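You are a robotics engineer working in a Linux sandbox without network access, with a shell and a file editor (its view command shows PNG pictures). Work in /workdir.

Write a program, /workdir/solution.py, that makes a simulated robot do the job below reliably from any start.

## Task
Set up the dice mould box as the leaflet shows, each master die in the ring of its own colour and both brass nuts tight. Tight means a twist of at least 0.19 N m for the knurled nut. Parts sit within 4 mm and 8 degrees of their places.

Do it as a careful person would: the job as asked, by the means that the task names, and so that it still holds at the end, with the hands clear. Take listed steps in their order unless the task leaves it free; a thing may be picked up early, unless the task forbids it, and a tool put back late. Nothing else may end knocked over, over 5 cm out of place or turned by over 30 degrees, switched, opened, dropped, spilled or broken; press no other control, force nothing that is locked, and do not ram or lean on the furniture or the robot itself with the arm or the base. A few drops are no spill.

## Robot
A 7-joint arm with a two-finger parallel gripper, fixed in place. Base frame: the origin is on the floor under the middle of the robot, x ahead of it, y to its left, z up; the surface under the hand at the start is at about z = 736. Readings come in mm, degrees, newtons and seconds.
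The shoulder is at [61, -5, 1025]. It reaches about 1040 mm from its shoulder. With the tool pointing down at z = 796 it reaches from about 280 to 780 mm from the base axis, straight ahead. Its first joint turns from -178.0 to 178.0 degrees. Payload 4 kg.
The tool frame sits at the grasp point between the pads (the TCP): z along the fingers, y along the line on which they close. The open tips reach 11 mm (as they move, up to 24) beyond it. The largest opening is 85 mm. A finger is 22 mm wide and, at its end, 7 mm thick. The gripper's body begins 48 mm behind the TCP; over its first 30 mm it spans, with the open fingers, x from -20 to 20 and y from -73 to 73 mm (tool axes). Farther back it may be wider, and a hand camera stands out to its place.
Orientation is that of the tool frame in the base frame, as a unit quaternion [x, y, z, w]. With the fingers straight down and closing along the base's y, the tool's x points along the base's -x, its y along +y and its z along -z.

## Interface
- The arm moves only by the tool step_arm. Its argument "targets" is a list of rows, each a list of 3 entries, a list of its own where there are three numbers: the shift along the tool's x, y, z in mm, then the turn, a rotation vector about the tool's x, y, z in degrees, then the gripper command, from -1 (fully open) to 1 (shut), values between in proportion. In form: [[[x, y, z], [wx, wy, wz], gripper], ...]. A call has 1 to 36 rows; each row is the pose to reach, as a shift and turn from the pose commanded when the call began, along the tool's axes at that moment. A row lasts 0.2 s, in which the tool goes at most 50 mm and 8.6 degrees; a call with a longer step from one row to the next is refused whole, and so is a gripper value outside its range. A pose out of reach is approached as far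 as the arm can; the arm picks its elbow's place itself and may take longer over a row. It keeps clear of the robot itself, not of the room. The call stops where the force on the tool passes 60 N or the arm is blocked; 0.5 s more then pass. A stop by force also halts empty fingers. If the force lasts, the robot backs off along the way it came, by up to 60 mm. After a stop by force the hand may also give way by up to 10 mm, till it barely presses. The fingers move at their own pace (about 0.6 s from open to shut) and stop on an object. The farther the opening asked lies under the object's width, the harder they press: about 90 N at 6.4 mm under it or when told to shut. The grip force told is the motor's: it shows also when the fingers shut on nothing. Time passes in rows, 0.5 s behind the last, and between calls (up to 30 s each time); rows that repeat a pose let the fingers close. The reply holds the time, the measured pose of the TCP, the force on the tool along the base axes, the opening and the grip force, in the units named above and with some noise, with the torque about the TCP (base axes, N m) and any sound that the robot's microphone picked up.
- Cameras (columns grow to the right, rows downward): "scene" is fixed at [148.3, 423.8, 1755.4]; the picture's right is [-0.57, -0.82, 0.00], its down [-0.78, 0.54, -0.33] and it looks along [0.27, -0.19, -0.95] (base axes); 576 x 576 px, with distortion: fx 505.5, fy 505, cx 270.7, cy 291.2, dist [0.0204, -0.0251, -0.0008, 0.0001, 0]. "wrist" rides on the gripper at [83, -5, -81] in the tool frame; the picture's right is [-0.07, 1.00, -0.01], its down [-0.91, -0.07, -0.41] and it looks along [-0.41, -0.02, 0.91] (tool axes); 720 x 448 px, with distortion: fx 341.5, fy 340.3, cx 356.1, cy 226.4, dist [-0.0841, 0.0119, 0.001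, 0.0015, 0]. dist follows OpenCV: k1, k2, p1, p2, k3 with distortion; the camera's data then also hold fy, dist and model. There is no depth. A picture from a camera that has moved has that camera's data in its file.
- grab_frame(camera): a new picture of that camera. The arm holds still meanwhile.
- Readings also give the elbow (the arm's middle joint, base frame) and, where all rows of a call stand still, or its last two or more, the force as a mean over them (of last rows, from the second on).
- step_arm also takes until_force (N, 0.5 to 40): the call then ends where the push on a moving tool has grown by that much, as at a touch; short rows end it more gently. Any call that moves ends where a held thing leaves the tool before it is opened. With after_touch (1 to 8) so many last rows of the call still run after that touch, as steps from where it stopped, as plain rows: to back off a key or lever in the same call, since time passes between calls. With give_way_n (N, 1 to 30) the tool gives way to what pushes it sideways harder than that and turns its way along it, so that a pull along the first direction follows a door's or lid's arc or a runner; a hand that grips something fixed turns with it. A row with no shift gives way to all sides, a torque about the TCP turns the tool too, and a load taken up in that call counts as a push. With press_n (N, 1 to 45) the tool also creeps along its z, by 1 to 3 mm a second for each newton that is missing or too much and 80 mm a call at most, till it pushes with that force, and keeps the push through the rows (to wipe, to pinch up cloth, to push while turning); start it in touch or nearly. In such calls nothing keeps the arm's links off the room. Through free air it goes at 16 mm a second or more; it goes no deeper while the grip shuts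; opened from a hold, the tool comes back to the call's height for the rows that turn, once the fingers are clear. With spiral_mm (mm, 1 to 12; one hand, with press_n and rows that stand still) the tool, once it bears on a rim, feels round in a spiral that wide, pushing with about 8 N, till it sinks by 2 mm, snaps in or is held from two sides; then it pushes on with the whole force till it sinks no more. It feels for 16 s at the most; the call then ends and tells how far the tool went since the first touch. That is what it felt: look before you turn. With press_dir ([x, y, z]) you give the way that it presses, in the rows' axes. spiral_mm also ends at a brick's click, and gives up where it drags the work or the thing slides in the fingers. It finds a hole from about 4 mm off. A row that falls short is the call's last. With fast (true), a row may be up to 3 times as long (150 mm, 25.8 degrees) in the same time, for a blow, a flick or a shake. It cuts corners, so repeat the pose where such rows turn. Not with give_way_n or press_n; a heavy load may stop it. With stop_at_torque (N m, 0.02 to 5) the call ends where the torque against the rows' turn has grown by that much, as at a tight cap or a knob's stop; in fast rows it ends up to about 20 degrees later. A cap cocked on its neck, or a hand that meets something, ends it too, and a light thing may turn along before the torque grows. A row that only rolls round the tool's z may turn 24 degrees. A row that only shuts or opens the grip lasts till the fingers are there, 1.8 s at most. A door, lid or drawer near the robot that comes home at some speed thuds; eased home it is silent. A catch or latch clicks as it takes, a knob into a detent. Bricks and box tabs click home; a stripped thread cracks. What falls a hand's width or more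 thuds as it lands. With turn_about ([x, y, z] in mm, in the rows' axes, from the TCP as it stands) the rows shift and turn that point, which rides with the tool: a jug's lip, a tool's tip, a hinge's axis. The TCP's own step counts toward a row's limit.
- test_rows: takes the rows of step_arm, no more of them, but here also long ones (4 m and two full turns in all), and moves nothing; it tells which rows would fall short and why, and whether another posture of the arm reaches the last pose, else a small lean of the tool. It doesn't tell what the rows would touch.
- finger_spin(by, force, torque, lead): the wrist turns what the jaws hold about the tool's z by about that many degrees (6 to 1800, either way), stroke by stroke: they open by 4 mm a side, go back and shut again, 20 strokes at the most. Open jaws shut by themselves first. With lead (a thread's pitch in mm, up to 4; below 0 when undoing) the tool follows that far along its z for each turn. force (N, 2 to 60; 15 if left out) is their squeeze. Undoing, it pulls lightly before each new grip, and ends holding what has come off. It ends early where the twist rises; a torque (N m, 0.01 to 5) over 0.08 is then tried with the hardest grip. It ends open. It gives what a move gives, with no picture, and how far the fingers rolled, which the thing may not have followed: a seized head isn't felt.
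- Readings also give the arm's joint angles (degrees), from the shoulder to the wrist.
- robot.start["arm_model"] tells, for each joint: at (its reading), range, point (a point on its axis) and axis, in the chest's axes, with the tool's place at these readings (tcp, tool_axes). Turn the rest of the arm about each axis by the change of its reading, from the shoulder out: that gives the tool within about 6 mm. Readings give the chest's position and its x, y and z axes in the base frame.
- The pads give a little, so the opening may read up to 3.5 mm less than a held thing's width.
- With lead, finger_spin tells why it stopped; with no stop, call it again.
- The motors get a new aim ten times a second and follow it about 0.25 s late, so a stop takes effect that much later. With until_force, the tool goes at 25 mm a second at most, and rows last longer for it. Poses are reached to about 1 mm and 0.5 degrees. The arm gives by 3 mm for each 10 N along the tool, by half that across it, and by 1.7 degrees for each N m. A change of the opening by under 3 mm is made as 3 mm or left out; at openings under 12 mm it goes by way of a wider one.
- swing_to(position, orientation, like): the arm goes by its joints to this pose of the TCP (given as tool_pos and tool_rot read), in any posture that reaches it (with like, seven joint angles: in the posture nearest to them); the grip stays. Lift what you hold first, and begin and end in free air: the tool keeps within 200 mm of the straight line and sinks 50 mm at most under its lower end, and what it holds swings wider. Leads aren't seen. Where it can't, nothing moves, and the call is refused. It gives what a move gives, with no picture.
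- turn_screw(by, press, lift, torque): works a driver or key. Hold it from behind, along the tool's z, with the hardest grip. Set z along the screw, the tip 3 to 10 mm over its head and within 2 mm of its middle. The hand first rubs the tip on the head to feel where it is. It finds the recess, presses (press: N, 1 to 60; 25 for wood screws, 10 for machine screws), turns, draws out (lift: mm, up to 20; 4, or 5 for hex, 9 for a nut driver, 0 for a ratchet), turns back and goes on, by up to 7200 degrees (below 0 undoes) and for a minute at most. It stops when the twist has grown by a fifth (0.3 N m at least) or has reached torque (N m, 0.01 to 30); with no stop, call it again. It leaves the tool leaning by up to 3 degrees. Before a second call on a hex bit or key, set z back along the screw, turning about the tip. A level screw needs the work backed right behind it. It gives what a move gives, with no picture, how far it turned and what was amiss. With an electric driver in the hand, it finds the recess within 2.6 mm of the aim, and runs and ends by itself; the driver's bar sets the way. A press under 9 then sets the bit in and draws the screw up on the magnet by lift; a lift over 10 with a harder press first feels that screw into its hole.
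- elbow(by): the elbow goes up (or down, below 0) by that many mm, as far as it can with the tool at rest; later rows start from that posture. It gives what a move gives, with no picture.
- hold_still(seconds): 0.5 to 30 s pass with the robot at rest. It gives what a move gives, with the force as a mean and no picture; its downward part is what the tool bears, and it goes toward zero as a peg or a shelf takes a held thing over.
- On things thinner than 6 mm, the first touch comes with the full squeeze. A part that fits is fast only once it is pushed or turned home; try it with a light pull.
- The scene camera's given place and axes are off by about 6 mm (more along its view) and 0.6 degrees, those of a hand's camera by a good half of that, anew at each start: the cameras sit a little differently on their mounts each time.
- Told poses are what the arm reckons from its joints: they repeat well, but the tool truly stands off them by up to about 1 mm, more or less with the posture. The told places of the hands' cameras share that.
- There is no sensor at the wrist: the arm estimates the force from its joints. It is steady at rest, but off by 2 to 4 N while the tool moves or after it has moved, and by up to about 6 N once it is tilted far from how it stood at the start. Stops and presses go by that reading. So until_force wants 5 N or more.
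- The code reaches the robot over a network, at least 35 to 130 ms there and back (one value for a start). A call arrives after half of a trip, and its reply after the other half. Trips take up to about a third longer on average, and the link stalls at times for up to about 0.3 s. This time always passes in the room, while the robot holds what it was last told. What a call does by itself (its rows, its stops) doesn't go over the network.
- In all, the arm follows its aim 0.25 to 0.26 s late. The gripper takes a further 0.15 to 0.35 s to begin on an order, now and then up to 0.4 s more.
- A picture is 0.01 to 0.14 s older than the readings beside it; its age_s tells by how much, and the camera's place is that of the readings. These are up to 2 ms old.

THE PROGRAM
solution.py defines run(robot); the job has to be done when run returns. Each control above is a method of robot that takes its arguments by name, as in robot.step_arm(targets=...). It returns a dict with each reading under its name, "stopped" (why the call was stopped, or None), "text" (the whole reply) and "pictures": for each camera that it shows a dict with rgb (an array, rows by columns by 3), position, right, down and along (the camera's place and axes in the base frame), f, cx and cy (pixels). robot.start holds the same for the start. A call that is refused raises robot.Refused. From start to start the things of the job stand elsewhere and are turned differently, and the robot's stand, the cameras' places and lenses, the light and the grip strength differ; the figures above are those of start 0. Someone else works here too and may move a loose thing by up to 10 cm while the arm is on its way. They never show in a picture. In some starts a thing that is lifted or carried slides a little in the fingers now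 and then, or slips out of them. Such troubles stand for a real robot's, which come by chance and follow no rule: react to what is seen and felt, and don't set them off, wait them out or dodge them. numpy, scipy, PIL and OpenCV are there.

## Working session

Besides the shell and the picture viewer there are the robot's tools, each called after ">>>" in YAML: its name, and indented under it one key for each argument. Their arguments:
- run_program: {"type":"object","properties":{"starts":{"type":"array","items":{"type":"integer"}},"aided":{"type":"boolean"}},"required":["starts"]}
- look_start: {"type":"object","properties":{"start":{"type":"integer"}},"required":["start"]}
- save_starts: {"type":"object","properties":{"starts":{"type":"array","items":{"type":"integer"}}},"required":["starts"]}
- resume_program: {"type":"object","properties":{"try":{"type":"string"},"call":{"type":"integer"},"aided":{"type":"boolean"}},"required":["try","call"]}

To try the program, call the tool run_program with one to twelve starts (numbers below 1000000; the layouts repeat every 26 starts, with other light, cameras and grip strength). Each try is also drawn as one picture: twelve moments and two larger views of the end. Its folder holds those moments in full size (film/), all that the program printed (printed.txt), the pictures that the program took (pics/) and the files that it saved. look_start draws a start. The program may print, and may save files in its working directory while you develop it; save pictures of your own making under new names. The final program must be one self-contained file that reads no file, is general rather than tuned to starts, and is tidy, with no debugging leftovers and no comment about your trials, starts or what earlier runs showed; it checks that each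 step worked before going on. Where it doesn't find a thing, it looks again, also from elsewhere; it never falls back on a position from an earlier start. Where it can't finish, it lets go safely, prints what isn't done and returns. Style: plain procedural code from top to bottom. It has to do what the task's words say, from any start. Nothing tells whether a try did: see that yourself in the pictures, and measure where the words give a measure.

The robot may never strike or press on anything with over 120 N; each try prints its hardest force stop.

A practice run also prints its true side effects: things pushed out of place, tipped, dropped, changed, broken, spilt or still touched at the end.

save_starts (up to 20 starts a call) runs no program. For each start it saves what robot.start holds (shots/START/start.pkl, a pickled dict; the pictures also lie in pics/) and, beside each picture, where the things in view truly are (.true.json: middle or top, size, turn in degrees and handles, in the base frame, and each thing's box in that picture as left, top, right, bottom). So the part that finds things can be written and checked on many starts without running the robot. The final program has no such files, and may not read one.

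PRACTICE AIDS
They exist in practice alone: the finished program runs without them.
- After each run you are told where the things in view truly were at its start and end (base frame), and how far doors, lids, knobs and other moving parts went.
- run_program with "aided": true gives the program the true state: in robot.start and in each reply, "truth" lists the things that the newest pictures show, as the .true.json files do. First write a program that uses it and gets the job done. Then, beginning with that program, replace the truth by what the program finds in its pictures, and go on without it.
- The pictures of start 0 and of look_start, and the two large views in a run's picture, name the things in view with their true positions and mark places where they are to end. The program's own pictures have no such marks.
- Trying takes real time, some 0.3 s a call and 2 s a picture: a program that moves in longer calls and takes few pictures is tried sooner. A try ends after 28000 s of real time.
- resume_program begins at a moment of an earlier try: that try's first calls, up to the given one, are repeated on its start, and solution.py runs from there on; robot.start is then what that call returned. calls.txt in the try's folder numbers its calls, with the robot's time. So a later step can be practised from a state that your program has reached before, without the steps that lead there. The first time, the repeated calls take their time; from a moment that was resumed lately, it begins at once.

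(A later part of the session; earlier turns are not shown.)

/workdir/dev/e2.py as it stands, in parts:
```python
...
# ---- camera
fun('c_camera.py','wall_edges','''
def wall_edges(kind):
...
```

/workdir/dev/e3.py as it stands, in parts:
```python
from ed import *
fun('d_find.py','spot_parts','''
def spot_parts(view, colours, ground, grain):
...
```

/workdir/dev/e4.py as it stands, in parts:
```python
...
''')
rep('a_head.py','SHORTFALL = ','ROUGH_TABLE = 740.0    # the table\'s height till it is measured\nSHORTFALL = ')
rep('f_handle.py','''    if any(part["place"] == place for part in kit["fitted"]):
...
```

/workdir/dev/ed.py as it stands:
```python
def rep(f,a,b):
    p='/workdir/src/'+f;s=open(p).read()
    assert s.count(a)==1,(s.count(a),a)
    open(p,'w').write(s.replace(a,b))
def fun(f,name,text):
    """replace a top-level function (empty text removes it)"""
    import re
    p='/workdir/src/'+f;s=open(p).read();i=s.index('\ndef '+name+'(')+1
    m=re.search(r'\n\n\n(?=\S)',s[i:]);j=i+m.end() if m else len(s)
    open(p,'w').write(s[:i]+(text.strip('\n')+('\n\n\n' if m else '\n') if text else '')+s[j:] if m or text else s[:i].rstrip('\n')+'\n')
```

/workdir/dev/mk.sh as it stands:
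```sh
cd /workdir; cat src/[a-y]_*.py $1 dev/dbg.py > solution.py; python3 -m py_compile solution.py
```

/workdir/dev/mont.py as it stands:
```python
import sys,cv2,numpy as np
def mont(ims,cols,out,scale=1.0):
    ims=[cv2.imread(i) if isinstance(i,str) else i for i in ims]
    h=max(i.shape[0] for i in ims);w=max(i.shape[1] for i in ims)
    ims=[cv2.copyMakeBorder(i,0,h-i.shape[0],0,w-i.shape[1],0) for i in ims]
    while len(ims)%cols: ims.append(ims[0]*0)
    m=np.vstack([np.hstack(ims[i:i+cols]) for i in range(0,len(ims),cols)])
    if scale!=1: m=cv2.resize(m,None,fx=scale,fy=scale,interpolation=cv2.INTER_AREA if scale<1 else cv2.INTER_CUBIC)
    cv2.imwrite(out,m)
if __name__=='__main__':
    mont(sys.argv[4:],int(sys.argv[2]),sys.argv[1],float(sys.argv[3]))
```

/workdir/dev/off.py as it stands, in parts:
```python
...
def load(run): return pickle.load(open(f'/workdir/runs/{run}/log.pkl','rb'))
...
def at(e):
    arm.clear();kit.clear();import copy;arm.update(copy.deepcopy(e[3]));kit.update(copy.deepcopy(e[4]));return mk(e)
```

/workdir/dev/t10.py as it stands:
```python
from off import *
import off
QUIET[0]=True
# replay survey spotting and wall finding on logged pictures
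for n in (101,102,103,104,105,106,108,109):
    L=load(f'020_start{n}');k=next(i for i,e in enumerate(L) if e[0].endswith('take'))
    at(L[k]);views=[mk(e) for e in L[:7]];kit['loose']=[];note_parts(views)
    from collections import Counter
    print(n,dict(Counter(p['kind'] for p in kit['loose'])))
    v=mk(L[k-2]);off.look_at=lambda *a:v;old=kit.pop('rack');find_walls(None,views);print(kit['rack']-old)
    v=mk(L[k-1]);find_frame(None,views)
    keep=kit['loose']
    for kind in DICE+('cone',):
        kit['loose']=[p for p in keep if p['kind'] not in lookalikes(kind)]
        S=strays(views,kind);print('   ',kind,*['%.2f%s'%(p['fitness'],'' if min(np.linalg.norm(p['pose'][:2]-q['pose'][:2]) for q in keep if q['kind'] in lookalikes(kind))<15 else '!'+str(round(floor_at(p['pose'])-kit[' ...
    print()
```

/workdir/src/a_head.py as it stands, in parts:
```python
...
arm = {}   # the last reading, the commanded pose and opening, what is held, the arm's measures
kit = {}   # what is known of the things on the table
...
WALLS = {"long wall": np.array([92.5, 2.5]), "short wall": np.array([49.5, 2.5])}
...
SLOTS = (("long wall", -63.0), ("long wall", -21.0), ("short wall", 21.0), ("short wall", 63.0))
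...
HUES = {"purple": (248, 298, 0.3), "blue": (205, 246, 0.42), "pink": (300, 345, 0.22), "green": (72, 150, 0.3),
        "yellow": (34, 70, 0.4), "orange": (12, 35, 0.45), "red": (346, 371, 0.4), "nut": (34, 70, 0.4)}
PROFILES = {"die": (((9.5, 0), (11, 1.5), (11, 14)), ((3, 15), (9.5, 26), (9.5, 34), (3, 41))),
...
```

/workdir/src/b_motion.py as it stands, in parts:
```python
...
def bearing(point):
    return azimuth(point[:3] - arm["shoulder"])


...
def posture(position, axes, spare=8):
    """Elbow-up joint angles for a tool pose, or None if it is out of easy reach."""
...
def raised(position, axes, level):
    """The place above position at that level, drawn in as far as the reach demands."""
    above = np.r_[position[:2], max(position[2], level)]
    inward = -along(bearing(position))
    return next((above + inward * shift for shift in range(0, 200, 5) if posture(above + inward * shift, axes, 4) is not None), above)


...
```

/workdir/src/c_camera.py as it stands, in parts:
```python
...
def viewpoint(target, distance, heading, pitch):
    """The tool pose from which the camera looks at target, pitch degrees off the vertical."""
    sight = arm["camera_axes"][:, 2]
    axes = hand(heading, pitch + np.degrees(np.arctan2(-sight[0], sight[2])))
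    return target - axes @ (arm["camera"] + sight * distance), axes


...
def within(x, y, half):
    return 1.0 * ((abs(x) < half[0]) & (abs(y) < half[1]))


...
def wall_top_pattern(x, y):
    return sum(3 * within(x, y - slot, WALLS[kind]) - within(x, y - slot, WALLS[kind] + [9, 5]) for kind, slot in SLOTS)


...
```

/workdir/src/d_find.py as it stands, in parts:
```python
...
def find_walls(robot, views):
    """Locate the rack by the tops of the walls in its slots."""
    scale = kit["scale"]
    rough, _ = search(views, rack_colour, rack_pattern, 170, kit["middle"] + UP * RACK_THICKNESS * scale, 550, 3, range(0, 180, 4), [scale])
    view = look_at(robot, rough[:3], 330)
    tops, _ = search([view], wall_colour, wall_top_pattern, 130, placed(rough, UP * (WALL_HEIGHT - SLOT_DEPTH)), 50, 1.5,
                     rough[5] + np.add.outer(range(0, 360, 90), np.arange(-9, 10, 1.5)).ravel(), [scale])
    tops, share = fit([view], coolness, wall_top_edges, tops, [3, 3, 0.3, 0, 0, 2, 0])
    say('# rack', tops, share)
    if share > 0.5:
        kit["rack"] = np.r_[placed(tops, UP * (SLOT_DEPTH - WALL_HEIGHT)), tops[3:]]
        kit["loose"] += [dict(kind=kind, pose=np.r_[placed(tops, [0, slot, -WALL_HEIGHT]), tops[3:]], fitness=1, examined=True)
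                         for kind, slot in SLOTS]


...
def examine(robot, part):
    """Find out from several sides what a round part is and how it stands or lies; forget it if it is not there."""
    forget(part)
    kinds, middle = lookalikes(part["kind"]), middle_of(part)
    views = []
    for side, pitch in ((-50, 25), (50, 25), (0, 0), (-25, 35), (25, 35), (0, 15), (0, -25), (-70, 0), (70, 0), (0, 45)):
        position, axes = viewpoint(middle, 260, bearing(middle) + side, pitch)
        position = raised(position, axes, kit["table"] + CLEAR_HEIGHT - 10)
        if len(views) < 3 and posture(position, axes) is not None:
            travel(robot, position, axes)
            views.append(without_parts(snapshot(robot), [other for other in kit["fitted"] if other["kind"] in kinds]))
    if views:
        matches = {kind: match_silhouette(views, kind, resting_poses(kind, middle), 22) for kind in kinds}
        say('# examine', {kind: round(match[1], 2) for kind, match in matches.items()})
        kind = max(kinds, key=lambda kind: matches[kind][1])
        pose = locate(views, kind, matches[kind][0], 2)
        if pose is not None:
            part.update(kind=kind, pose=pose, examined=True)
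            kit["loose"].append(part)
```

View /workdir/m1.png

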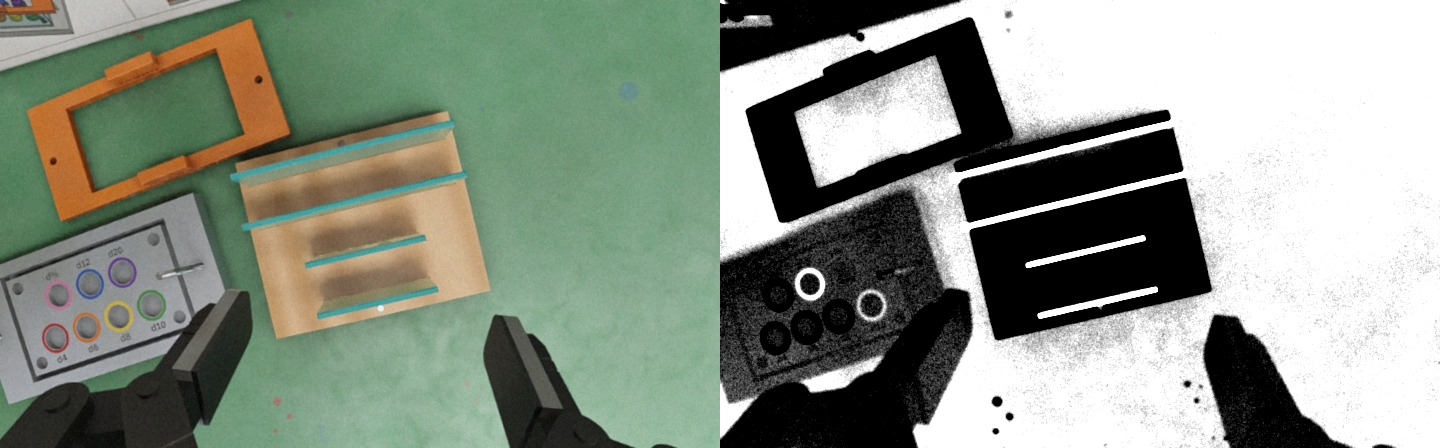

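```bash
cd /workdir && cat > dev/e6.py <<'EOF'
from ed import *
rep('c_camera.py','''    return sum(3 * within(x, y - slot, WALLS[kind]) - within(x, y - slot, WALLS[kind] + [9, 5]) for kind, slot in SLOTS)''',
'''    return (abs(x) < 70) * sum(3 * within(x, y - slot, WALLS[kind]) - within(x, y - slot, WALLS[kind] + [9, 5]) for kind, slot in SLOTS)''')
rep('d_find.py','''wall_top_edges, tops, [3, 3, 0.3, 0, 0, 2, 0])''','''wall_top_edges, tops, [3, 3, 0.3, 0, 0, 2, 0], (7, 4, 2))''')
rep('a_head.py','"red": (346, 371, 0.4)','"red": (346, 371, 0.28)')
EOF
cd dev; python3 e6.py; cd ..; sed -i 's/^QUIET\[0\]=True//' dev/t10.py; python3 dev/t10.py | grep -v frame; grep -n 'PIC.*\(examine\|take\)' runs/020_start101/trace.txt | sed -n 14,26p;
```

```text
101 {'orange': 1, 'green': 1, 'pink': 1, 'purple': 1, 'cone': 4, 'blue': 1, 'nut': 2, 'yellow': 2, 'red': 1}
# rack [  -2.58 -534.44  799.23    0.      0.      3.27    1.01] 0.9859154929577465
[ 0.03  0.09 -0.21  0.    0.    0.05  0.  ]
    purple 1.72    blue 1.86    pink 1.69    green 1.87    yellow 1.82 1.75 1.75 1.68!15    orange 1.89    red    cone 1.92 1.82 1.81 1.76
102 {'orange': 1, 'yellow': 1, 'nut': 2, 'cone': 4, 'blue': 1, 'green': 1, 'pink': 1, 'red': 1, 'purple': 1}
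# rack [ 630.87 -149.24  797.67    0.      0.     93.43    0.93] 0.9545454545454546
[-0.16 -0.16 -0.4   0.    0.    0.05  0.  ]
    purple 1.52    blue 1.80    pink 1.76    green 1.65    yellow 1.96 1.93 1.89    orange 1.94    red 1.77    cone 1.83 1.77 1.77 1.72!0
103 {'blue': 1, 'yellow': 1, 'pink': 1, 'cone': 4, 'orange': 1, 'green': 1, 'nut': 2, 'purple': 1, 'red': 1}
# rack [ 591.38 -297.4   795.85    0.      0.     90.21    1.  ] 1.0
[-0.29  0.14 -0.34  0.    0.    0.07  0.  ]
    purple 1.76    blue 1.91    pink 1.72    green 1.87    yellow 1.93 1.89 1.89    orange 1.86    red 1.77    cone 1.85!0 1.78 1.77 1.77
104 {'orange': 1, 'blue': 1, 'red': 1, 'green': 1, 'nut': 2, 'pink': 1, 'yellow': 1, 'purple': 1, 'cone': 5}
# rack [597.82 -69.01 792.11   0.     0.    96.56   0.93] 0.897887323943662
[14.96  1.58 -0.1   0.    0.    0.01  0.  ]
    purple 1.57    blue 1.91    pink 1.88    green 1.85    yellow 1.89 1.87 1.84    orange 1.91    red 1.73    cone 1.77 1.74 1.73 1.70
105 {'blue': 1, 'cone': 4, 'nut': 2, 'yellow': 2, 'orange': 1, 'purple': 1, 'green': 1, 'red': 1, 'pink': 1}
# rack [ 607.7  -256.67  787.09    0.      0.     94.83    0.96] 0.7727272727272727
[-0.08 -0.2  -0.58  0.    0.    0.12  0.  ]
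    purple 1.72    blue 1.96    pink 1.76    green 1.90    yellow 1.93 1.91 1.89    orange 1.86 1.54!15    red 1.68    cone 1.91 1.86 1.86 1.85
106 {'cone': 5, 'yellow': 1, 'green': 1, 'red': 1, 'nut': 2, 'orange': 1, 'pink': 1, 'blue': 1, 'purple': 1}
# rack [  99.97 -687.64  787.43    0.      0.     38.48    0.94] 1.0
[-0.32  0.27 -0.41  0.    0.    0.04  0.  ]
    purple 1.51    blue 1.85    pink 1.74    green 1.93    yellow 1.92 1.91 1.90    orange 1.88    red 1.89    cone 1.95 1.90 1.90 1.79
108 {'blue': 1, 'red': 1, 'cone': 4, 'pink': 1, 'purple': 1, 'yellow': 1, 'orange': 1, 'nut': 2, 'green': 1}
# rack [ 581.27 -137.32  809.38    0.      0.     93.66    1.03] 0.9894366197183099
[-0.26 -0.41 -0.36  0.    0.    0.02  0.  ]
    purple 1.70    blue 1.92    pink 1.86    green 1.65    yellow 1.87 1.81 1.75    orange 1.79 1.66!16 1.64!16 1.60!16    red 1.90    cone 1.89 1.87 1.87 1.87
109 {'red': 1, 'nut': 3, 'green': 1, 'purple': 1, 'cone': 4, 'orange': 1, 'pink': 1, 'blue': 1}
# rack [ 639.63 -101.81  789.09    0.      0.     96.67    0.93] 0.7727272727272727
[-0.37 -0.36 -0.59  0.    0.    0.06  0.  ]
    purple 1.85    blue 1.79    pink 1.82    green 1.95    yellow 1.91 1.83 1.81    orange 1.84    red 1.77    cone 1.82 1.81 1.77 1.74!0
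196:140 PIC 35 take
222:158 PIC 38 rearrange/take
227:162 PIC 39 rearrange/take
240:174 PIC 40 take
245:178 PIC 41 take
269:195 PIC 44 take
274:199 PIC 45 take
309:228 PIC 55 choose/examine
315:232 PIC 56 take
324:239 PIC 58 choose/examine
330:243 PIC 59 take
339:250 PIC 61 choose/examine
345:254 PIC 62 take
```

```bash
cd /workdir && cat > dev/t11.py <<'EOF'
from off import *
L=load('020_start101');at(L[20])
for r in range(200,1001,50):
    m=np.r_[arm['shoulder'][:2]+[r,0],kit['table']+15];o=[]
    for side, pitch in ((-50, 25), (50, 25), (0, 0), (-25, 35), (25, 35), (0, 15), (0, -25), (-70, 0), (70, 0), (0, 45),(-110,20),(110,20)):
        p,a=viewpoint(m,260,bearing(m)+side,pitch);q=raised(p,a,kit['table']+135)
        if posture(q,a) is not None:o.append((side,pitch))
    print(r,*o)
EOF
python3 dev/t11.py
```

```text
200 (0, -25) (-70, 0) (70, 0)
250 (0, -25) (-70, 0) (70, 0)
300 (0, -25) (-70, 0) (70, 0) (-110, 20) (110, 20)
350 (0, -25) (-70, 0) (70, 0) (-110, 20) (110, 20)
400 (-50, 25) (0, 0) (0, -25) (-70, 0) (70, 0) (-110, 20) (110, 20)
450 (-50, 25) (50, 25) (0, 0) (0, -25) (-70, 0) (70, 0) (-110, 20) (110, 20)
500 (-50, 25) (50, 25) (0, 0) (0, -25) (-70, 0) (70, 0) (-110, 20) (110, 20)
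550 (-50, 25) (50, 25) (0, 0) (0, -25) (-70, 0) (70, 0) (110, 20)
600 (-50, 25) (50, 25) (0, 0) (0, -25) (-70, 0) (70, 0)
650 (-50, 25) (50, 25) (0, 0) (0, -25) (-70, 0) (70, 0)
700 (-50, 25) (50, 25) (0, 0) (0, -25) (-70, 0) (70, 0)
750 (-50, 25) (50, 25) (0, 0) (-25, 35) (25, 35) (0, -25) (70, 0)
800 (-50, 25) (50, 25) (0, 0) (-25, 35) (25, 35) (0, -25)
850 (-50, 25) (50, 25) (0, 0) (-25, 35) (25, 35) (0, 15) (0, -25)
900 (-50, 25) (-25, 35) (25, 35) (0, 15)
950 (50, 25) (-25, 35) (25, 35) (0, 15)
1000 (-25, 35) (25, 35) (0, 15)
```

```bash
cd /workdir && python3 - <<'EOF'
import sys;sys.path.insert(0,'dev')
from ed import *
rep('d_find.py','(0, -25), (-70, 0), (70, 0), (0, 45)):','(0, -25), (-110, 20), (110, 20), (70, 0)):')
EOF
sh dev/mk.sh src/z_run.py
```

```text
(no output)
```

>>> run_program:
  starts: [101,102,103,104,106,108,109,110,111,112]

```text
start 101: the program ran to its end; ended at 1229 s after 678 calls; force stops 0; side effects: none; picture: runs/022_start101/film.png
truly, at the start (base frame, mm): mould plate middle [284.0, -437.0, 782.0], turned 4.0 degrees; four-sided master die middle [220.0, -311.0, 757.0], turned -12.0 degrees; six-sided master die middle [621.0, -238.0, 762.0], turned 54.0 degrees; eight-sided master die middle [434.0, -734.0, 761.0], turned 10.0 degrees; ten-sided master die middle [494.0, -448.0, 760.0], turned 85.0 degrees; percentile master die middle [571.0, -318.0, 760.0], turned 135.0 degrees; twelve-sided master die middle [664.0, -489.0, 760.0], turned -41.0 degrees; twenty-sided master die middle [525.0, -530.0, 761.0], turned -120.0 degrees; register cone middle [600.0, -598.0, 750.0], turned 11.0 degrees; register cone middle [452.0, -596.0, 750.0], turned 151.0 degrees; register cone middle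 [527.0, -435.0, 750.0], turned -131.0 degrees; register cone middle [477.0, -554.0, 750.0], turned -126.0 degrees; short mould wall middle [-6.0, -472.0, 771.0], turned -177.0 degrees; short mould wall middle [-3.0, -514.0, 771.0], turned -177.0 degrees; long mould wall middle [-1.0, -556.0, 771.0], turned -177.0 degrees; long mould wall middle [1.0, -598.0, 771.0], turned -177.0 degrees
truly, at the end (base frame, mm): mould plate middle [282.0, -436.0, 782.0], turned 4.0 degrees; four-sided master die middle [230.0, -460.0, 769.0], turned -96.0 degrees; six-sided master die middle [266.0, -458.0, 774.0], turned 81.0 degrees; eight-sided master die middle [302.0, -455.0, 773.0], turned 77.0 degrees; ten-sided master die middle [338.0, -452.0, 772.0], turned 59.0 degrees; percentile master die middle [245.0, -420.0, 772.0], turned 141.0 degrees; twelve-sided master die middle [281.0, -417.0, 772.0], turned -30.0 degrees; twenty-sided master die middle [317.0, -414.0, 773.0], turned -129.0 degrees; register cone middle [363.0, -470.0, 762.0], turned 18.0 degrees; register cone middle [208.0, -481.0, 762.0], turned 76.0 degrees; register cone middle [357.0, -391.0, 762.0], turned -143.0 degrees; register cone middle [202.0, -402.0, 762.0], turned -159.0 degrees; short mould wall middle [191.0, -443.0, 775.0], turned -86.0 degrees; short mould wall middle [374.0, -429.0, 775.0], turned -86.0 degrees; long mould wall middle [286.0, -489.0, 775.0], turned 4.0 degrees; long mould wall middle [278.0, -383.0, 775.0], turned 4.0 degrees
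The mould box is set up and both nuts are tight.
real 1937

start 102: the program ran to its end; ended at 1420 s after 785 calls; force stops 0; side effects: none; picture: runs/022_start102/film.png
truly, at the start (base frame, mm): mould plate middle [583.0, 119.0, 781.0], turned -86.0 degrees; four-sided master die middle [719.0, 504.0, 758.0], turned 93.0 degrees; six-sided master die middle [643.0, 300.0, 762.0], turned -8.0 degrees; eight-sided master die middle [498.0, 445.0, 762.0], turned 105.0 degrees; ten-sided master die middle [503.0, 272.0, 761.0], turned 176.0 degrees; percentile master die middle [757.0, 436.0, 761.0], turned -114.0 degrees; twelve-sided master die middle [539.0, 487.0, 761.0], turned 113.0 degrees; twenty-sided master die middle [454.0, 215.0, 762.0], turned 39.0 degrees; register cone middle [643.0, 431.0, 752.0], turned 180.0 degrees; register cone middle [479.0, 595.0, 752.0], turned 126.0 degrees; register cone middle [819.0, 432.0, 752.0], turned 171.0 degrees; register cone middle [401.0, 110.0, 752.0], turned 154.0 degrees; short mould wall middle [572.0, -152.0, 772.0], turned -87.0 degrees; short mould wall middle [611.0, -150.0, 772.0], turned -87.0 degrees; long mould wall middle [650.0, -148.0, 772.0], turned -87.0 degrees; long mould wall middle [689.0, -146.0, 772.0], turned -87.0 degrees
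truly, at the end (base frame, mm): mould plate middle [584.0, 119.0, 781.0], turned -87.0 degrees; four-sided master die middle [563.0, 168.0, 769.0], turned -2.0 degrees; six-sided master die middle [565.0, 135.0, 774.0], turned 57.0 degrees; eight-sided master die middle [566.0, 102.0, 773.0], turned 153.0 degrees; ten-sided master die middle [568.0, 68.0, 772.0], turned 162.0 degrees; percentile master die middle [600.0, 153.0, 772.0], turned -88.0 degrees; twelve-sided master die middle [602.0, 120.0, 773.0], turned 130.0 degrees; twenty-sided master die middle [603.0, 86.0, 773.0], turned 13.0 degrees; register cone middle [617.0, 192.0, 763.0], turned 146.0 degrees; register cone middle [551.0, 46.0, 763.0], turned 119.0 degrees; register cone middle [544.0, 189.0, 763.0], turned 71.0 degrees; register cone middle [624.0, 49.0, 763.0], turned 139.0 degrees; short mould wall middle [580.0, 203.0, 775.0], turned 3.0 degrees; short mould wall middle [588.0, 35.0, 775.0], turned 3.0 degrees; long mould wall middle [535.0, 116.0, 775.0], turned 93.0 degrees; long mould wall middle [633.0, 121.0, 775.0], turned 93.0 degrees
fitting a nut: it slipped out of the fingers
The mould box is set up and both nuts are tight.
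real 2300

start 103: the program ran to its end; ended at 1303 s after 743 calls; force stops 0; side effects: none; picture: runs/022_start103/film.png
truly, at the start (base frame, mm): mould plate middle [551.0, -58.0, 778.0], turned -80.0 degrees; four-sided master die middle [567.0, 278.0, 754.0], turned 142.0 degrees; six-sided master die middle [739.0, 217.0, 758.0], turned 44.0 degrees; eight-sided master die middle [726.0, 395.0, 757.0], turned -24.0 degrees; ten-sided master die middle [481.0, 90.0, 757.0], turned 122.0 degrees; percentile master die middle [575.0, 334.0, 757.0], turned 112.0 degrees; twelve-sided master die middle [594.0, 142.0, 757.0], turned -106.0 degrees; twenty-sided master die middle [851.0, 271.0, 758.0], turned -96.0 degrees; register cone middle [776.0, 167.0, 747.0], turned -77.0 degrees; register cone middle [654.0, 214.0, 747.0], turned -111.0 degrees; register cone middle [696.0, 109.0, 747.0], turned -149.0 degrees; register cone middle [420.0, 35.0, 747.0], turned 126.0 degrees; short mould wall middle [528.0, -299.0, 768.0], turned -90.0 degrees; short mould wall middle [570.0, -298.0, 768.0], turned -90.0 degrees; long mould wall middle [612.0, -298.0, 768.0], turned -90.0 degrees; long mould wall middle [654.0, -298.0, 768.0], turned -90.0 degrees
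truly, at the end (base frame, mm): mould plate middle [550.0, -57.0, 778.0], turned -80.0 degrees; four-sided master die middle [521.0, -7.0, 766.0], turned 64.0 degrees; six-sided master die middle [528.0, -43.0, 770.0], turned -55.0 degrees; eight-sided master die middle [534.0, -79.0, 769.0], turned -133.0 degrees; ten-sided master die middle [541.0, -114.0, 769.0], turned 15.0 degrees; percentile master die middle [563.0, -18.0, 769.0], turned 31.0 degrees; twelve-sided master die middle [569.0, -53.0, 769.0], turned -169.0 degrees; twenty-sided master die middle [575.0, -89.0, 770.0], turned -121.0 degrees; register cone middle [499.0, 11.0, 759.0], turned -124.0 degrees; register cone middle [526.0, -139.0, 759.0], turned -76.0 degrees; register cone middle [602.0, -126.0, 759.0], turned -146.0 degrees; register cone middle [575.0, 26.0, 759.0], turned 115.0 degrees; short mould wall middle [534.0, 32.0, 772.0], turned 10.0 degrees; short mould wall middle [567.0, -146.0, 772.0], turned 11.0 degrees; long mould wall middle [498.0, -67.0, 772.0], turned -80.0 degrees; long mould wall middle [602.0, -47.0, 772.0], turned -79.0 degrees
fitting a frame: it slipped out of the fingers
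The mould box is set up and both nuts are tight.
real 2186

start 104: the program ran to its end; ended at 1141 s after 701 calls; force stops 0; side effects: none; picture: runs/022_start104/film.png
truly, at the start (base frame, mm): mould plate middle [489.0, 135.0, 776.0], turned 8.0 degrees; four-sided master die middle [554.0, 571.0, 753.0], turned -100.0 degrees; six-sided master die middle [359.0, 445.0, 757.0], turned 152.0 degrees; eight-sided master die middle [537.0, 638.0, 756.0], turned -30.0 degrees; ten-sided master die middle [340.0, 527.0, 756.0], turned -93.0 degrees; percentile master die middle [663.0, 478.0, 756.0], turned -70.0 degrees; twelve-sided master die middle [316.0, 360.0, 756.0], turned 20.0 degrees; twenty-sided master die middle [620.0, 536.0, 757.0], turned -162.0 degrees; register cone middle [299.0, 445.0, 747.0], turned -60.0 degrees; register cone middle [487.0, 388.0, 747.0], turned 69.0 degrees; register cone middle [489.0, 499.0, 747.0], turned 55.0 degrees; register cone middle [689.0, 445.0, 747.0], turned -21.0 degrees; short mould wall middle [539.0, -76.0, 766.0], turned -83.0 degrees; short mould wall middle [578.0, -72.0, 766.0], turned -83.0 degrees; long mould wall middle [617.0, -67.0, 766.0], turned -83.0 degrees; long mould wall middle [656.0, -63.0, 766.0], turned -83.0 degrees
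truly, at the end (base frame, mm): mould plate middle [488.0, 135.0, 776.0], turned 8.0 degrees; four-sided master die middle [441.0, 109.0, 764.0], turned -127.0 degrees; six-sided master die middle [475.0, 114.0, 768.0], turned 104.0 degrees; eight-sided master die middle [508.0, 119.0, 768.0], turned -75.0 degrees; ten-sided master die middle [542.0, 123.0, 767.0], turned -161.0 degrees; percentile master die middle [452.0, 147.0, 767.0], turned -99.0 degrees; twelve-sided master die middle [486.0, 153.0, 767.0], turned -11.0 degrees; twenty-sided master die middle [520.0, 157.0, 768.0], turned 177.0 degrees; register cone middle [565.0, 109.0, 758.0], turned -31.0 degrees; register cone middle [422.0, 89.0, 758.0], turned -125.0 degrees; short mould wall middle [539.0, -76.0, 766.0], turned -83.0 degrees; short mould wall middle [578.0, -72.0, 766.0], turned -83.0 degrees; long mould wall middle [481.0, 183.0, 770.0], turned 8.0 degrees; long mould wall middle [651.0, -93.0, 754.0], turned -84.0 degrees; clamp frame middle [692.0, 236.0, 746.0], turned -90.0 degrees; knurled nut middle [432.0, 599.0, 745.0], turned 173.0 degrees
fitting a cone: it slipped out of the fingers
fitting a long wall: it slipped out of the fingers
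fitting a long wall: it was not found
fitting a long wall: it was not found
fitting a long wall: it was not found
fitting a long wall: it was not found
fitting a long wall: it was not found
fitting a long wall: it was not found
fitting a long wall: it was not found
fitting a long wall: it was not found
fitting a long wall: it was not found
fitting a long wall: it was not found
fitting a long wall: it was not found
fitting a long wall: it was not found
fitting a long wall: it was not found
fitting a long wall: it was not found
Not done: fitting a long wall, fitting a short wall, fitting a frame, fitting a nut, running the first nut down, running the second nut down, tightening the first nut, tightening the second nut
real 1583

start 106: the program ran to its end; ended at 2065 s after 1023 calls; force stops 0; side effects: none; picture: runs/022_start106/film.png
truly, at the start (base frame, mm): mould plate middle [299.0, -520.0, 771.0], turned -137.0 degrees; four-sided master die middle [323.0, -321.0, 748.0], turned -157.0 degrees; six-sided master die middle [694.0, -329.0, 753.0], turned 176.0 degrees; eight-sided master die middle [587.0, -280.0, 752.0], turned 119.0 degrees; ten-sided master die middle [425.0, -394.0, 751.0], turned 71.0 degrees; percentile master die middle [535.0, -253.0, 751.0], turned 152.0 degrees; twelve-sided master die middle [179.0, -468.0, 751.0], turned 174.0 degrees; twenty-sided master die middle [570.0, -156.0, 752.0], turned 155.0 degrees; register cone middle [562.0, -469.0, 742.0], turned 83.0 degrees; register cone middle [634.0, -551.0, 742.0], turned 167.0 degrees; register cone middle [442.0, -326.0, 742.0], turned 64.0 degrees; register cone middle [373.0, -280.0, 742.0], turned -165.0 degrees; short mould wall middle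 [62.0, -641.0, 762.0], turned -142.0 degrees; short mould wall middle [87.0, -672.0, 762.0], turned -142.0 degrees; long mould wall middle [111.0, -703.0, 762.0], turned -142.0 degrees; long mould wall middle [136.0, -734.0, 762.0], turned -142.0 degrees
truly, at the end (base frame, mm): mould plate middle [300.0, -521.0, 771.0], turned -137.0 degrees; four-sided master die middle [324.0, -473.0, 760.0], turned 154.0 degrees; six-sided master die middle [299.0, -496.0, 764.0], turned 65.0 degrees; eight-sided master die middle [275.0, -519.0, 763.0], turned 11.0 degrees; ten-sided master die middle [250.0, -542.0, 762.0], turned 55.0 degrees; percentile master die middle [337.0, -511.0, 762.0], turned 73.0 degrees; twelve-sided master die middle [312.0, -534.0, 763.0], turned 142.0 degrees; twenty-sided master die middle [287.0, -557.0, 763.0], turned 109.0 degrees; register cone middle [272.0, -597.0, 753.0], turned -170.0 degrees; short mould wall middle [362.0, -463.0, 766.0], turned -47.0 degrees; short mould wall middle [238.0, -579.0, 766.0], turned -47.0 degrees; long mould wall middle [334.0, -557.0, 766.0], turned -137.0 degrees; clamp frame middle [301.0, -521.0, 801.0], turned -137.0 degrees; knurled nut middle [636.0, -171.0, 741.0], turned 81.0 degrees; knurled nut middle [421.0, -319.0, 741.0], turned -31.0 degrees
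fitting the green die: it slipped out of the fingers
fitting a cone: it is not where it was seen
fitting a cone: the fingers did not get hold of it
fitting a frame: it slipped out of the fingers
fitting a nut: it is not where it was seen
fitting a nut: it slipped out of the fingers
Not done: fitting a nut, running the first nut down, running the second nut down, tightening the first nut, tightening the second nut
real 2542

start 108: the program ran to its end; ended at 1213 s after 686 calls; force stops 4, the hardest at 66 N; side effects: none; picture: runs/022_start108/film.png
truly, at the start (base frame, mm): mould plate middle [550.0, 137.0, 791.0], turned -81.0 degrees; four-sided master die middle [536.0, 360.0, 766.0], turned -168.0 degrees; six-sided master die middle [564.0, 544.0, 771.0], turned -30.0 degrees; eight-sided master die middle [388.0, 153.0, 770.0], turned 157.0 degrees; ten-sided master die middle [506.0, 440.0, 769.0], turned 136.0 degrees; percentile master die middle [700.0, 437.0, 769.0], turned 161.0 degrees; twelve-sided master die middle [435.0, 585.0, 770.0], turned -128.0 degrees; twenty-sided master die middle [484.0, 532.0, 770.0], turned 66.0 degrees; register cone middle [588.0, 348.0, 760.0], turned -140.0 degrees; register cone middle [458.0, 346.0, 760.0], turned 173.0 degrees; register cone middle [603.0, 435.0, 760.0], turned 176.0 degrees; register cone middle [448.0, 395.0, 760.0], turned 4.0 degrees; short mould wall middle [517.0, -142.0, 781.0], turned -86.0 degrees; short mould wall middle [560.0, -139.0, 781.0], turned -86.0 degrees; long mould wall middle [603.0, -136.0, 781.0], turned -86.0 degrees; long mould wall middle [646.0, -133.0, 781.0], turned -86.0 degrees
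truly, at the end (base frame, mm): mould plate middle [698.0, 137.0, 791.0], turned -119.0 degrees; four-sided master die middle [706.0, 195.0, 779.0], turned 72.0 degrees; six-sided master die middle [689.0, 163.0, 783.0], turned -8.0 degrees; eight-sided master die middle [671.0, 130.0, 782.0], turned -165.0 degrees; ten-sided master die middle [653.0, 98.0, 782.0], turned 48.0 degrees; percentile master die middle [742.0, 151.0, 775.0], turned -157.0 degrees; twelve-sided master die middle [715.0, 127.0, 782.0], turned -155.0 degrees; twenty-sided master die middle [697.0, 95.0, 783.0], turned -15.0 degrees; register cone middle [701.0, 225.0, 772.0], turned 128.0 degrees; register cone middle [695.0, 48.0, 772.0], turned 105.0 degrees; register cone middle [771.0, 187.0, 772.0], turned 108.0 degrees; register cone middle [625.0, 86.0, 772.0], turned -39.0 degrees; short mould wall middle [655.0, 55.0, 785.0], turned -29.0 degrees; long mould wall middle [651.0, 163.0, 785.0], turned 61.0 degrees; long mould wall middle [746.0, 111.0, 785.0], turned 62.0 degrees; clamp frame middle [699.0, 137.0, 824.0], turned -119.0 degrees
fitting a frame: it slipped out of the fingers
fitting a nut: the arm did not get there
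fitting a nut: the arm did not get there
fitting a nut: the arm did not get there
fitting a nut: the arm did not get there
fitting a nut: it was not found
fitting a nut: there is no room for the fingers
fitting a nut: there is no room for the fingers
fitting a nut: there is no room for the fingers
fitting a nut: there is no room for the fingers
fitting a nut: there is no room for the fingers
fitting a nut: there is no room for the fingers
fitting a nut: there is no room for the fingers
fitting a nut: there is no room for the fingers
fitting a nut: there is no room for the fingers
fitting a nut: there is no room for the fingers
fitting a nut: there is no room for the fingers
fitting a nut: there is no room for the fingers
fitting a nut: there is no room for the fingers
Not done: fitting a nut, running the first nut down, running the second nut down, tightening the first nut, tightening the second nut
real 1825

start 109: the program ran to its end; ended at 1621 s after 918 calls; force stops 0; side effects: none; picture: runs/022_start109/film.png
truly, at the start (base frame, mm): mould plate middle [566.0, 193.0, 773.0], turned -71.0 degrees; four-sided master die middle [364.0, 417.0, 750.0], turned -88.0 degrees; six-sided master die middle [595.0, 430.0, 754.0], turned 166.0 degrees; eight-sided master die middle [564.0, 490.0, 754.0], turned -155.0 degrees; ten-sided master die middle [696.0, 353.0, 753.0], turned -175.0 degrees; percentile master die middle [641.0, 493.0, 753.0], turned 92.0 degrees; twelve-sided master die middle [580.0, 609.0, 753.0], turned 15.0 degrees; twenty-sided master die middle [548.0, 444.0, 754.0], turned -135.0 degrees; register cone middle [434.0, 196.0, 744.0], turned 59.0 degrees; register cone middle [562.0, 352.0, 744.0], turned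 126.0 degrees; register cone middle [402.0, 166.0, 744.0], turned -47.0 degrees; register cone middle [553.0, 409.0, 744.0], turned 86.0 degrees; short mould wall middle [580.0, -108.0, 764.0], turned -83.0 degrees; short mould wall middle [619.0, -104.0, 764.0], turned -83.0 degrees; long mould wall middle [658.0, -99.0, 764.0], turned -83.0 degrees; long mould wall middle [697.0, -94.0, 764.0], turned -83.0 degrees
truly, at the end (base frame, mm): mould plate middle [571.0, 196.0, 773.0], turned -81.0 degrees; four-sided master die middle [544.0, 242.0, 761.0], turned 167.0 degrees; six-sided master die middle [549.0, 209.0, 766.0], turned -134.0 degrees; eight-sided master die middle [555.0, 176.0, 765.0], turned 80.0 degrees; ten-sided master die middle [560.0, 143.0, 764.0], turned 148.0 degrees; percentile master die middle [583.0, 232.0, 764.0], turned 120.0 degrees; twelve-sided master die middle [588.0, 199.0, 764.0], turned -173.0 degrees; twenty-sided master die middle [593.0, 165.0, 765.0], turned 162.0 degrees; register cone middle [618.0, 130.0, 755.0], turned 39.0 degrees; register cone middle [523.0, 261.0, 755.0], turned 26.0 degrees; register cone middle [595.0, 272.0, 755.0], turned -65.0 degrees; short mould wall middle [557.0, 279.0, 767.0], turned 9.0 degrees; short mould wall middle [584.0, 112.0, 767.0], turned 9.0 degrees; long mould wall middle [522.0, 188.0, 767.0], turned 99.0 degrees; long mould wall middle [619.0, 203.0, 767.0], turned 99.0 degrees; clamp frame middle [570.0, 195.0, 803.0], turned 99.0 degrees
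fitting the blue die: it slipped out of the fingers
The mould box is set up and both nuts are tight.
real 2634

start 110: the program ran to its end; ended at 1664 s after 848 calls; force stops 0; side effects: none; picture: runs/022_start110/film.png
truly, at the start (base frame, mm): mould plate middle [575.0, 179.0, 771.0], turned -85.0 degrees; four-sided master die middle [678.0, 457.0, 748.0], turned 7.0 degrees; six-sided master die middle [418.0, 458.0, 752.0], turned -110.0 degrees; eight-sided master die middle [419.0, 394.0, 752.0], turned 124.0 degrees; ten-sided master die middle [621.0, 387.0, 751.0], turned -167.0 degrees; percentile master die middle [552.0, 621.0, 751.0], turned -93.0 degrees; twelve-sided master die middle [716.0, 526.0, 751.0], turned 8.0 degrees; twenty-sided master die middle [577.0, 697.0, 752.0], turned 42.0 degrees; register cone middle [406.0, 207.0, 742.0], turned -3.0 degrees; register cone middle [491.0, 572.0, 742.0], turned -156.0 degrees; register cone middle [481.0, 402.0, 742.0], turned -57.0 degrees; register cone middle [521.0, 503.0, 742.0], turned 46.0 degrees; short mould wall middle [512.0, -42.0, 762.0], turned -90.0 degrees; short mould wall middle [552.0, -42.0, 762.0], turned -90.0 degrees; long mould wall middle [591.0, -41.0, 762.0], turned -90.0 degrees; long mould wall middle [630.0, -41.0, 762.0], turned -90.0 degrees
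truly, at the end (base frame, mm): mould plate middle [675.0, 264.0, 771.0], turned -12.0 degrees; four-sided master die middle [622.0, 256.0, 759.0], turned -11.0 degrees; six-sided master die middle [655.0, 250.0, 763.0], turned 6.0 degrees; eight-sided master die middle [688.0, 243.0, 763.0], turned -114.0 degrees; ten-sided master die middle [720.0, 237.0, 762.0], turned -109.0 degrees; percentile master die middle [645.0, 289.0, 762.0], turned -6.0 degrees; twelve-sided master die middle [678.0, 282.0, 762.0], turned 109.0 degrees; twenty-sided master die middle [711.0, 275.0, 763.0], turned 52.0 degrees; register cone middle [738.0, 215.0, 753.0], turned 23.0 degrees; register cone middle [753.0, 286.0, 753.0], turned 77.0 degrees; short mould wall middle [758.0, 247.0, 765.0], turned 78.0 degrees; long mould wall middle [665.0, 216.0, 765.0], turned 169.0 degrees; long mould wall middle [684.0, 312.0, 765.0], turned 169.0 degrees; clamp frame middle [674.0, 264.0, 802.0], turned -11.0 degrees; knurled nut middle [571.0, 286.0, 807.0], turned 120.0 degrees; knurled nut middle [779.0, 243.0, 810.0], turned 153.0 degrees
tightening the first nut: the plate was not found again
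tightening the first nut: the plate was not found again
tightening the first nut: the arm did not get there
tightening the first nut: the arm did not get there
tightening the first nut: the arm did not get there
tightening the first nut: the arm did not get there
tightening the first nut: the arm did not get there
tightening the first nut: the arm did not get there
tightening the first nut: the arm did not get there
tightening the first nut: the arm did not get there
tightening the first nut: the arm did not get there
tightening the first nut: the arm did not get there
tightening the first nut: the arm did not get there
tightening the first nut: the arm did not get there
Not done: tightening the first nut, tightening the second nut
real 2494

start 111: the program ran to its end; ended at 2880 s after 1437 calls; force stops 0; side effects: none; picture: runs/022_start111/film.png
truly, at the start (base frame, mm): mould plate middle [480.0, 163.0, 779.0], turned -180.0 degrees; four-sided master die middle [342.0, 339.0, 756.0], turned -149.0 degrees; six-sided master die middle [641.0, 524.0, 760.0], turned -154.0 degrees; eight-sided master die middle [569.0, 278.0, 759.0], turned -151.0 degrees; ten-sided master die middle [527.0, 69.0, 758.0], turned 53.0 degrees; percentile master die middle [813.0, 235.0, 758.0], turned 22.0 degrees; twelve-sided master die middle [545.0, 413.0, 759.0], turned -27.0 degrees; twenty-sided master die middle [357.0, 437.0, 759.0], turned 9.0 degrees; register cone middle [581.0, 447.0, 749.0], turned -151.0 degrees; register cone middle [659.0, 434.0, 749.0], turned 96.0 degrees; register cone middle [597.0, 655.0, 749.0], turned -61.0 degrees; register cone middle [626.0, 154.0, 749.0], turned 141.0 degrees; short mould wall middle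 [505.0, -103.0, 769.0], turned -95.0 degrees; short mould wall middle [545.0, -107.0, 769.0], turned -95.0 degrees; long mould wall middle [584.0, -110.0, 769.0], turned -95.0 degrees; long mould wall middle [624.0, -113.0, 769.0], turned -95.0 degrees
truly, at the end (base frame, mm): mould plate middle [480.0, 163.0, 779.0], turned -180.0 degrees; four-sided master die middle [531.0, 182.0, 767.0], turned 107.0 degrees; six-sided master die middle [497.0, 182.0, 771.0], turned 165.0 degrees; eight-sided master die middle [463.0, 182.0, 771.0], turned 171.0 degrees; ten-sided master die middle [429.0, 182.0, 770.0], turned -29.0 degrees; percentile master die middle [514.0, 145.0, 770.0], turned 20.0 degrees; twelve-sided master die middle [481.0, 145.0, 770.0], turned -51.0 degrees; twenty-sided master die middle [446.0, 145.0, 771.0], turned 1.0 degrees; register cone middle [553.0, 126.0, 761.0], turned 141.0 degrees; short mould wall middle [566.0, 164.0, 773.0], turned 90.0 degrees; short mould wall middle [394.0, 163.0, 773.0], turned 90.0 degrees; long mould wall middle [480.0, 213.0, 773.0], turned 0.0 degrees; long mould wall middle [480.0, 113.0, 773.0], turned 0.0 degrees; clamp frame middle [481.0, 163.0, 809.0], turned -180.0 degrees; knurled nut middle [372.0, 163.0, 822.0], turned 172.0 degrees; knurled nut middle [327.0, 392.0, 750.0], turned -56.0 degrees
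fitting the purple die: it slipped out of the fingers
fitting the red die: it slipped out of the fingers
fitting a long wall: it did not go into its seat
fitting a nut: it is not where it was seen
fitting a nut: it is not where it was seen
fitting a nut: it slipped out of the fingers
Not done: fitting a nut, running the first nut down, running the second nut down, tightening the first nut, tightening the second nut
real 3430

start 112: the program ran to its end; ended at 1850 s after 966 calls; force stops 0; side effects: none; picture: runs/022_start112/film.png
truly, at the start (base frame, mm): mould plate middle [622.0, 138.0, 790.0], turned 87.0 degrees; four-sided master die middle [465.0, 351.0, 766.0], turned -91.0 degrees; six-sided master die middle [834.0, 321.0, 771.0], turned -124.0 degrees; eight-sided master die middle [603.0, 430.0, 770.0], turned 138.0 degrees; ten-sided master die middle [721.0, 363.0, 769.0], turned 136.0 degrees; percentile master die middle [760.0, 522.0, 769.0], turned 4.0 degrees; twelve-sided master die middle [651.0, 435.0, 769.0], turned 140.0 degrees; twenty-sided master die middle [489.0, 172.0, 770.0], turned -6.0 degrees; register cone middle [621.0, 378.0, 760.0], turned -56.0 degrees; register cone middle [733.0, 207.0, 760.0], turned -41.0 degrees; register cone middle [627.0, 286.0, 760.0], turned -144.0 degrees; register cone middle [480.0, 458.0, 760.0], turned -112.0 degrees; short mould wall middle [551.0, -137.0, 780.0], turned -90.0 degrees; short mould wall middle [591.0, -137.0, 780.0], turned -90.0 degrees; long mould wall middle [631.0, -137.0, 780.0], turned -90.0 degrees; long mould wall middle [671.0, -137.0, 780.0], turned -90.0 degrees
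truly, at the end (base frame, mm): mould plate middle [731.0, 22.0, 790.0], turned -9.0 degrees; four-sided master die middle [677.0, 11.0, 778.0], turned 69.0 degrees; six-sided master die middle [711.0, 6.0, 782.0], turned 85.0 degrees; eight-sided master die middle [745.0, 1.0, 781.0], turned 91.0 degrees; ten-sided master die middle [779.0, -5.0, 781.0], turned 23.0 degrees; percentile master die middle [700.0, 46.0, 781.0], turned -37.0 degrees; twelve-sided master die middle [734.0, 40.0, 781.0], turned 64.0 degrees; twenty-sided master die middle [768.0, 34.0, 781.0], turned -112.0 degrees; register cone middle [797.0, -26.0, 771.0], turned -144.0 degrees; register cone middle [664.0, 71.0, 771.0], turned -160.0 degrees; register cone middle [653.0, -3.0, 771.0], turned 0.0 degrees; register cone middle [810.0, 47.0, 771.0], turned 132.0 degrees; short mould wall middle [645.0, 37.0, 784.0], turned -99.0 degrees; short mould wall middle [816.0, 9.0, 784.0], turned -99.0 degrees; long mould wall middle [723.0, -27.0, 784.0], turned -9.0 degrees; long mould wall middle [739.0, 72.0, 784.0], turned -9.0 degrees
fitting the orange die: it slipped out of the fingers
fitting a frame: it has slid in the fingers
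fitting a frame: it slipped out of the fingers
fitting a frame: it has slid in the fingers
The mould box is set up and both nuts are tight.
real 2825
```

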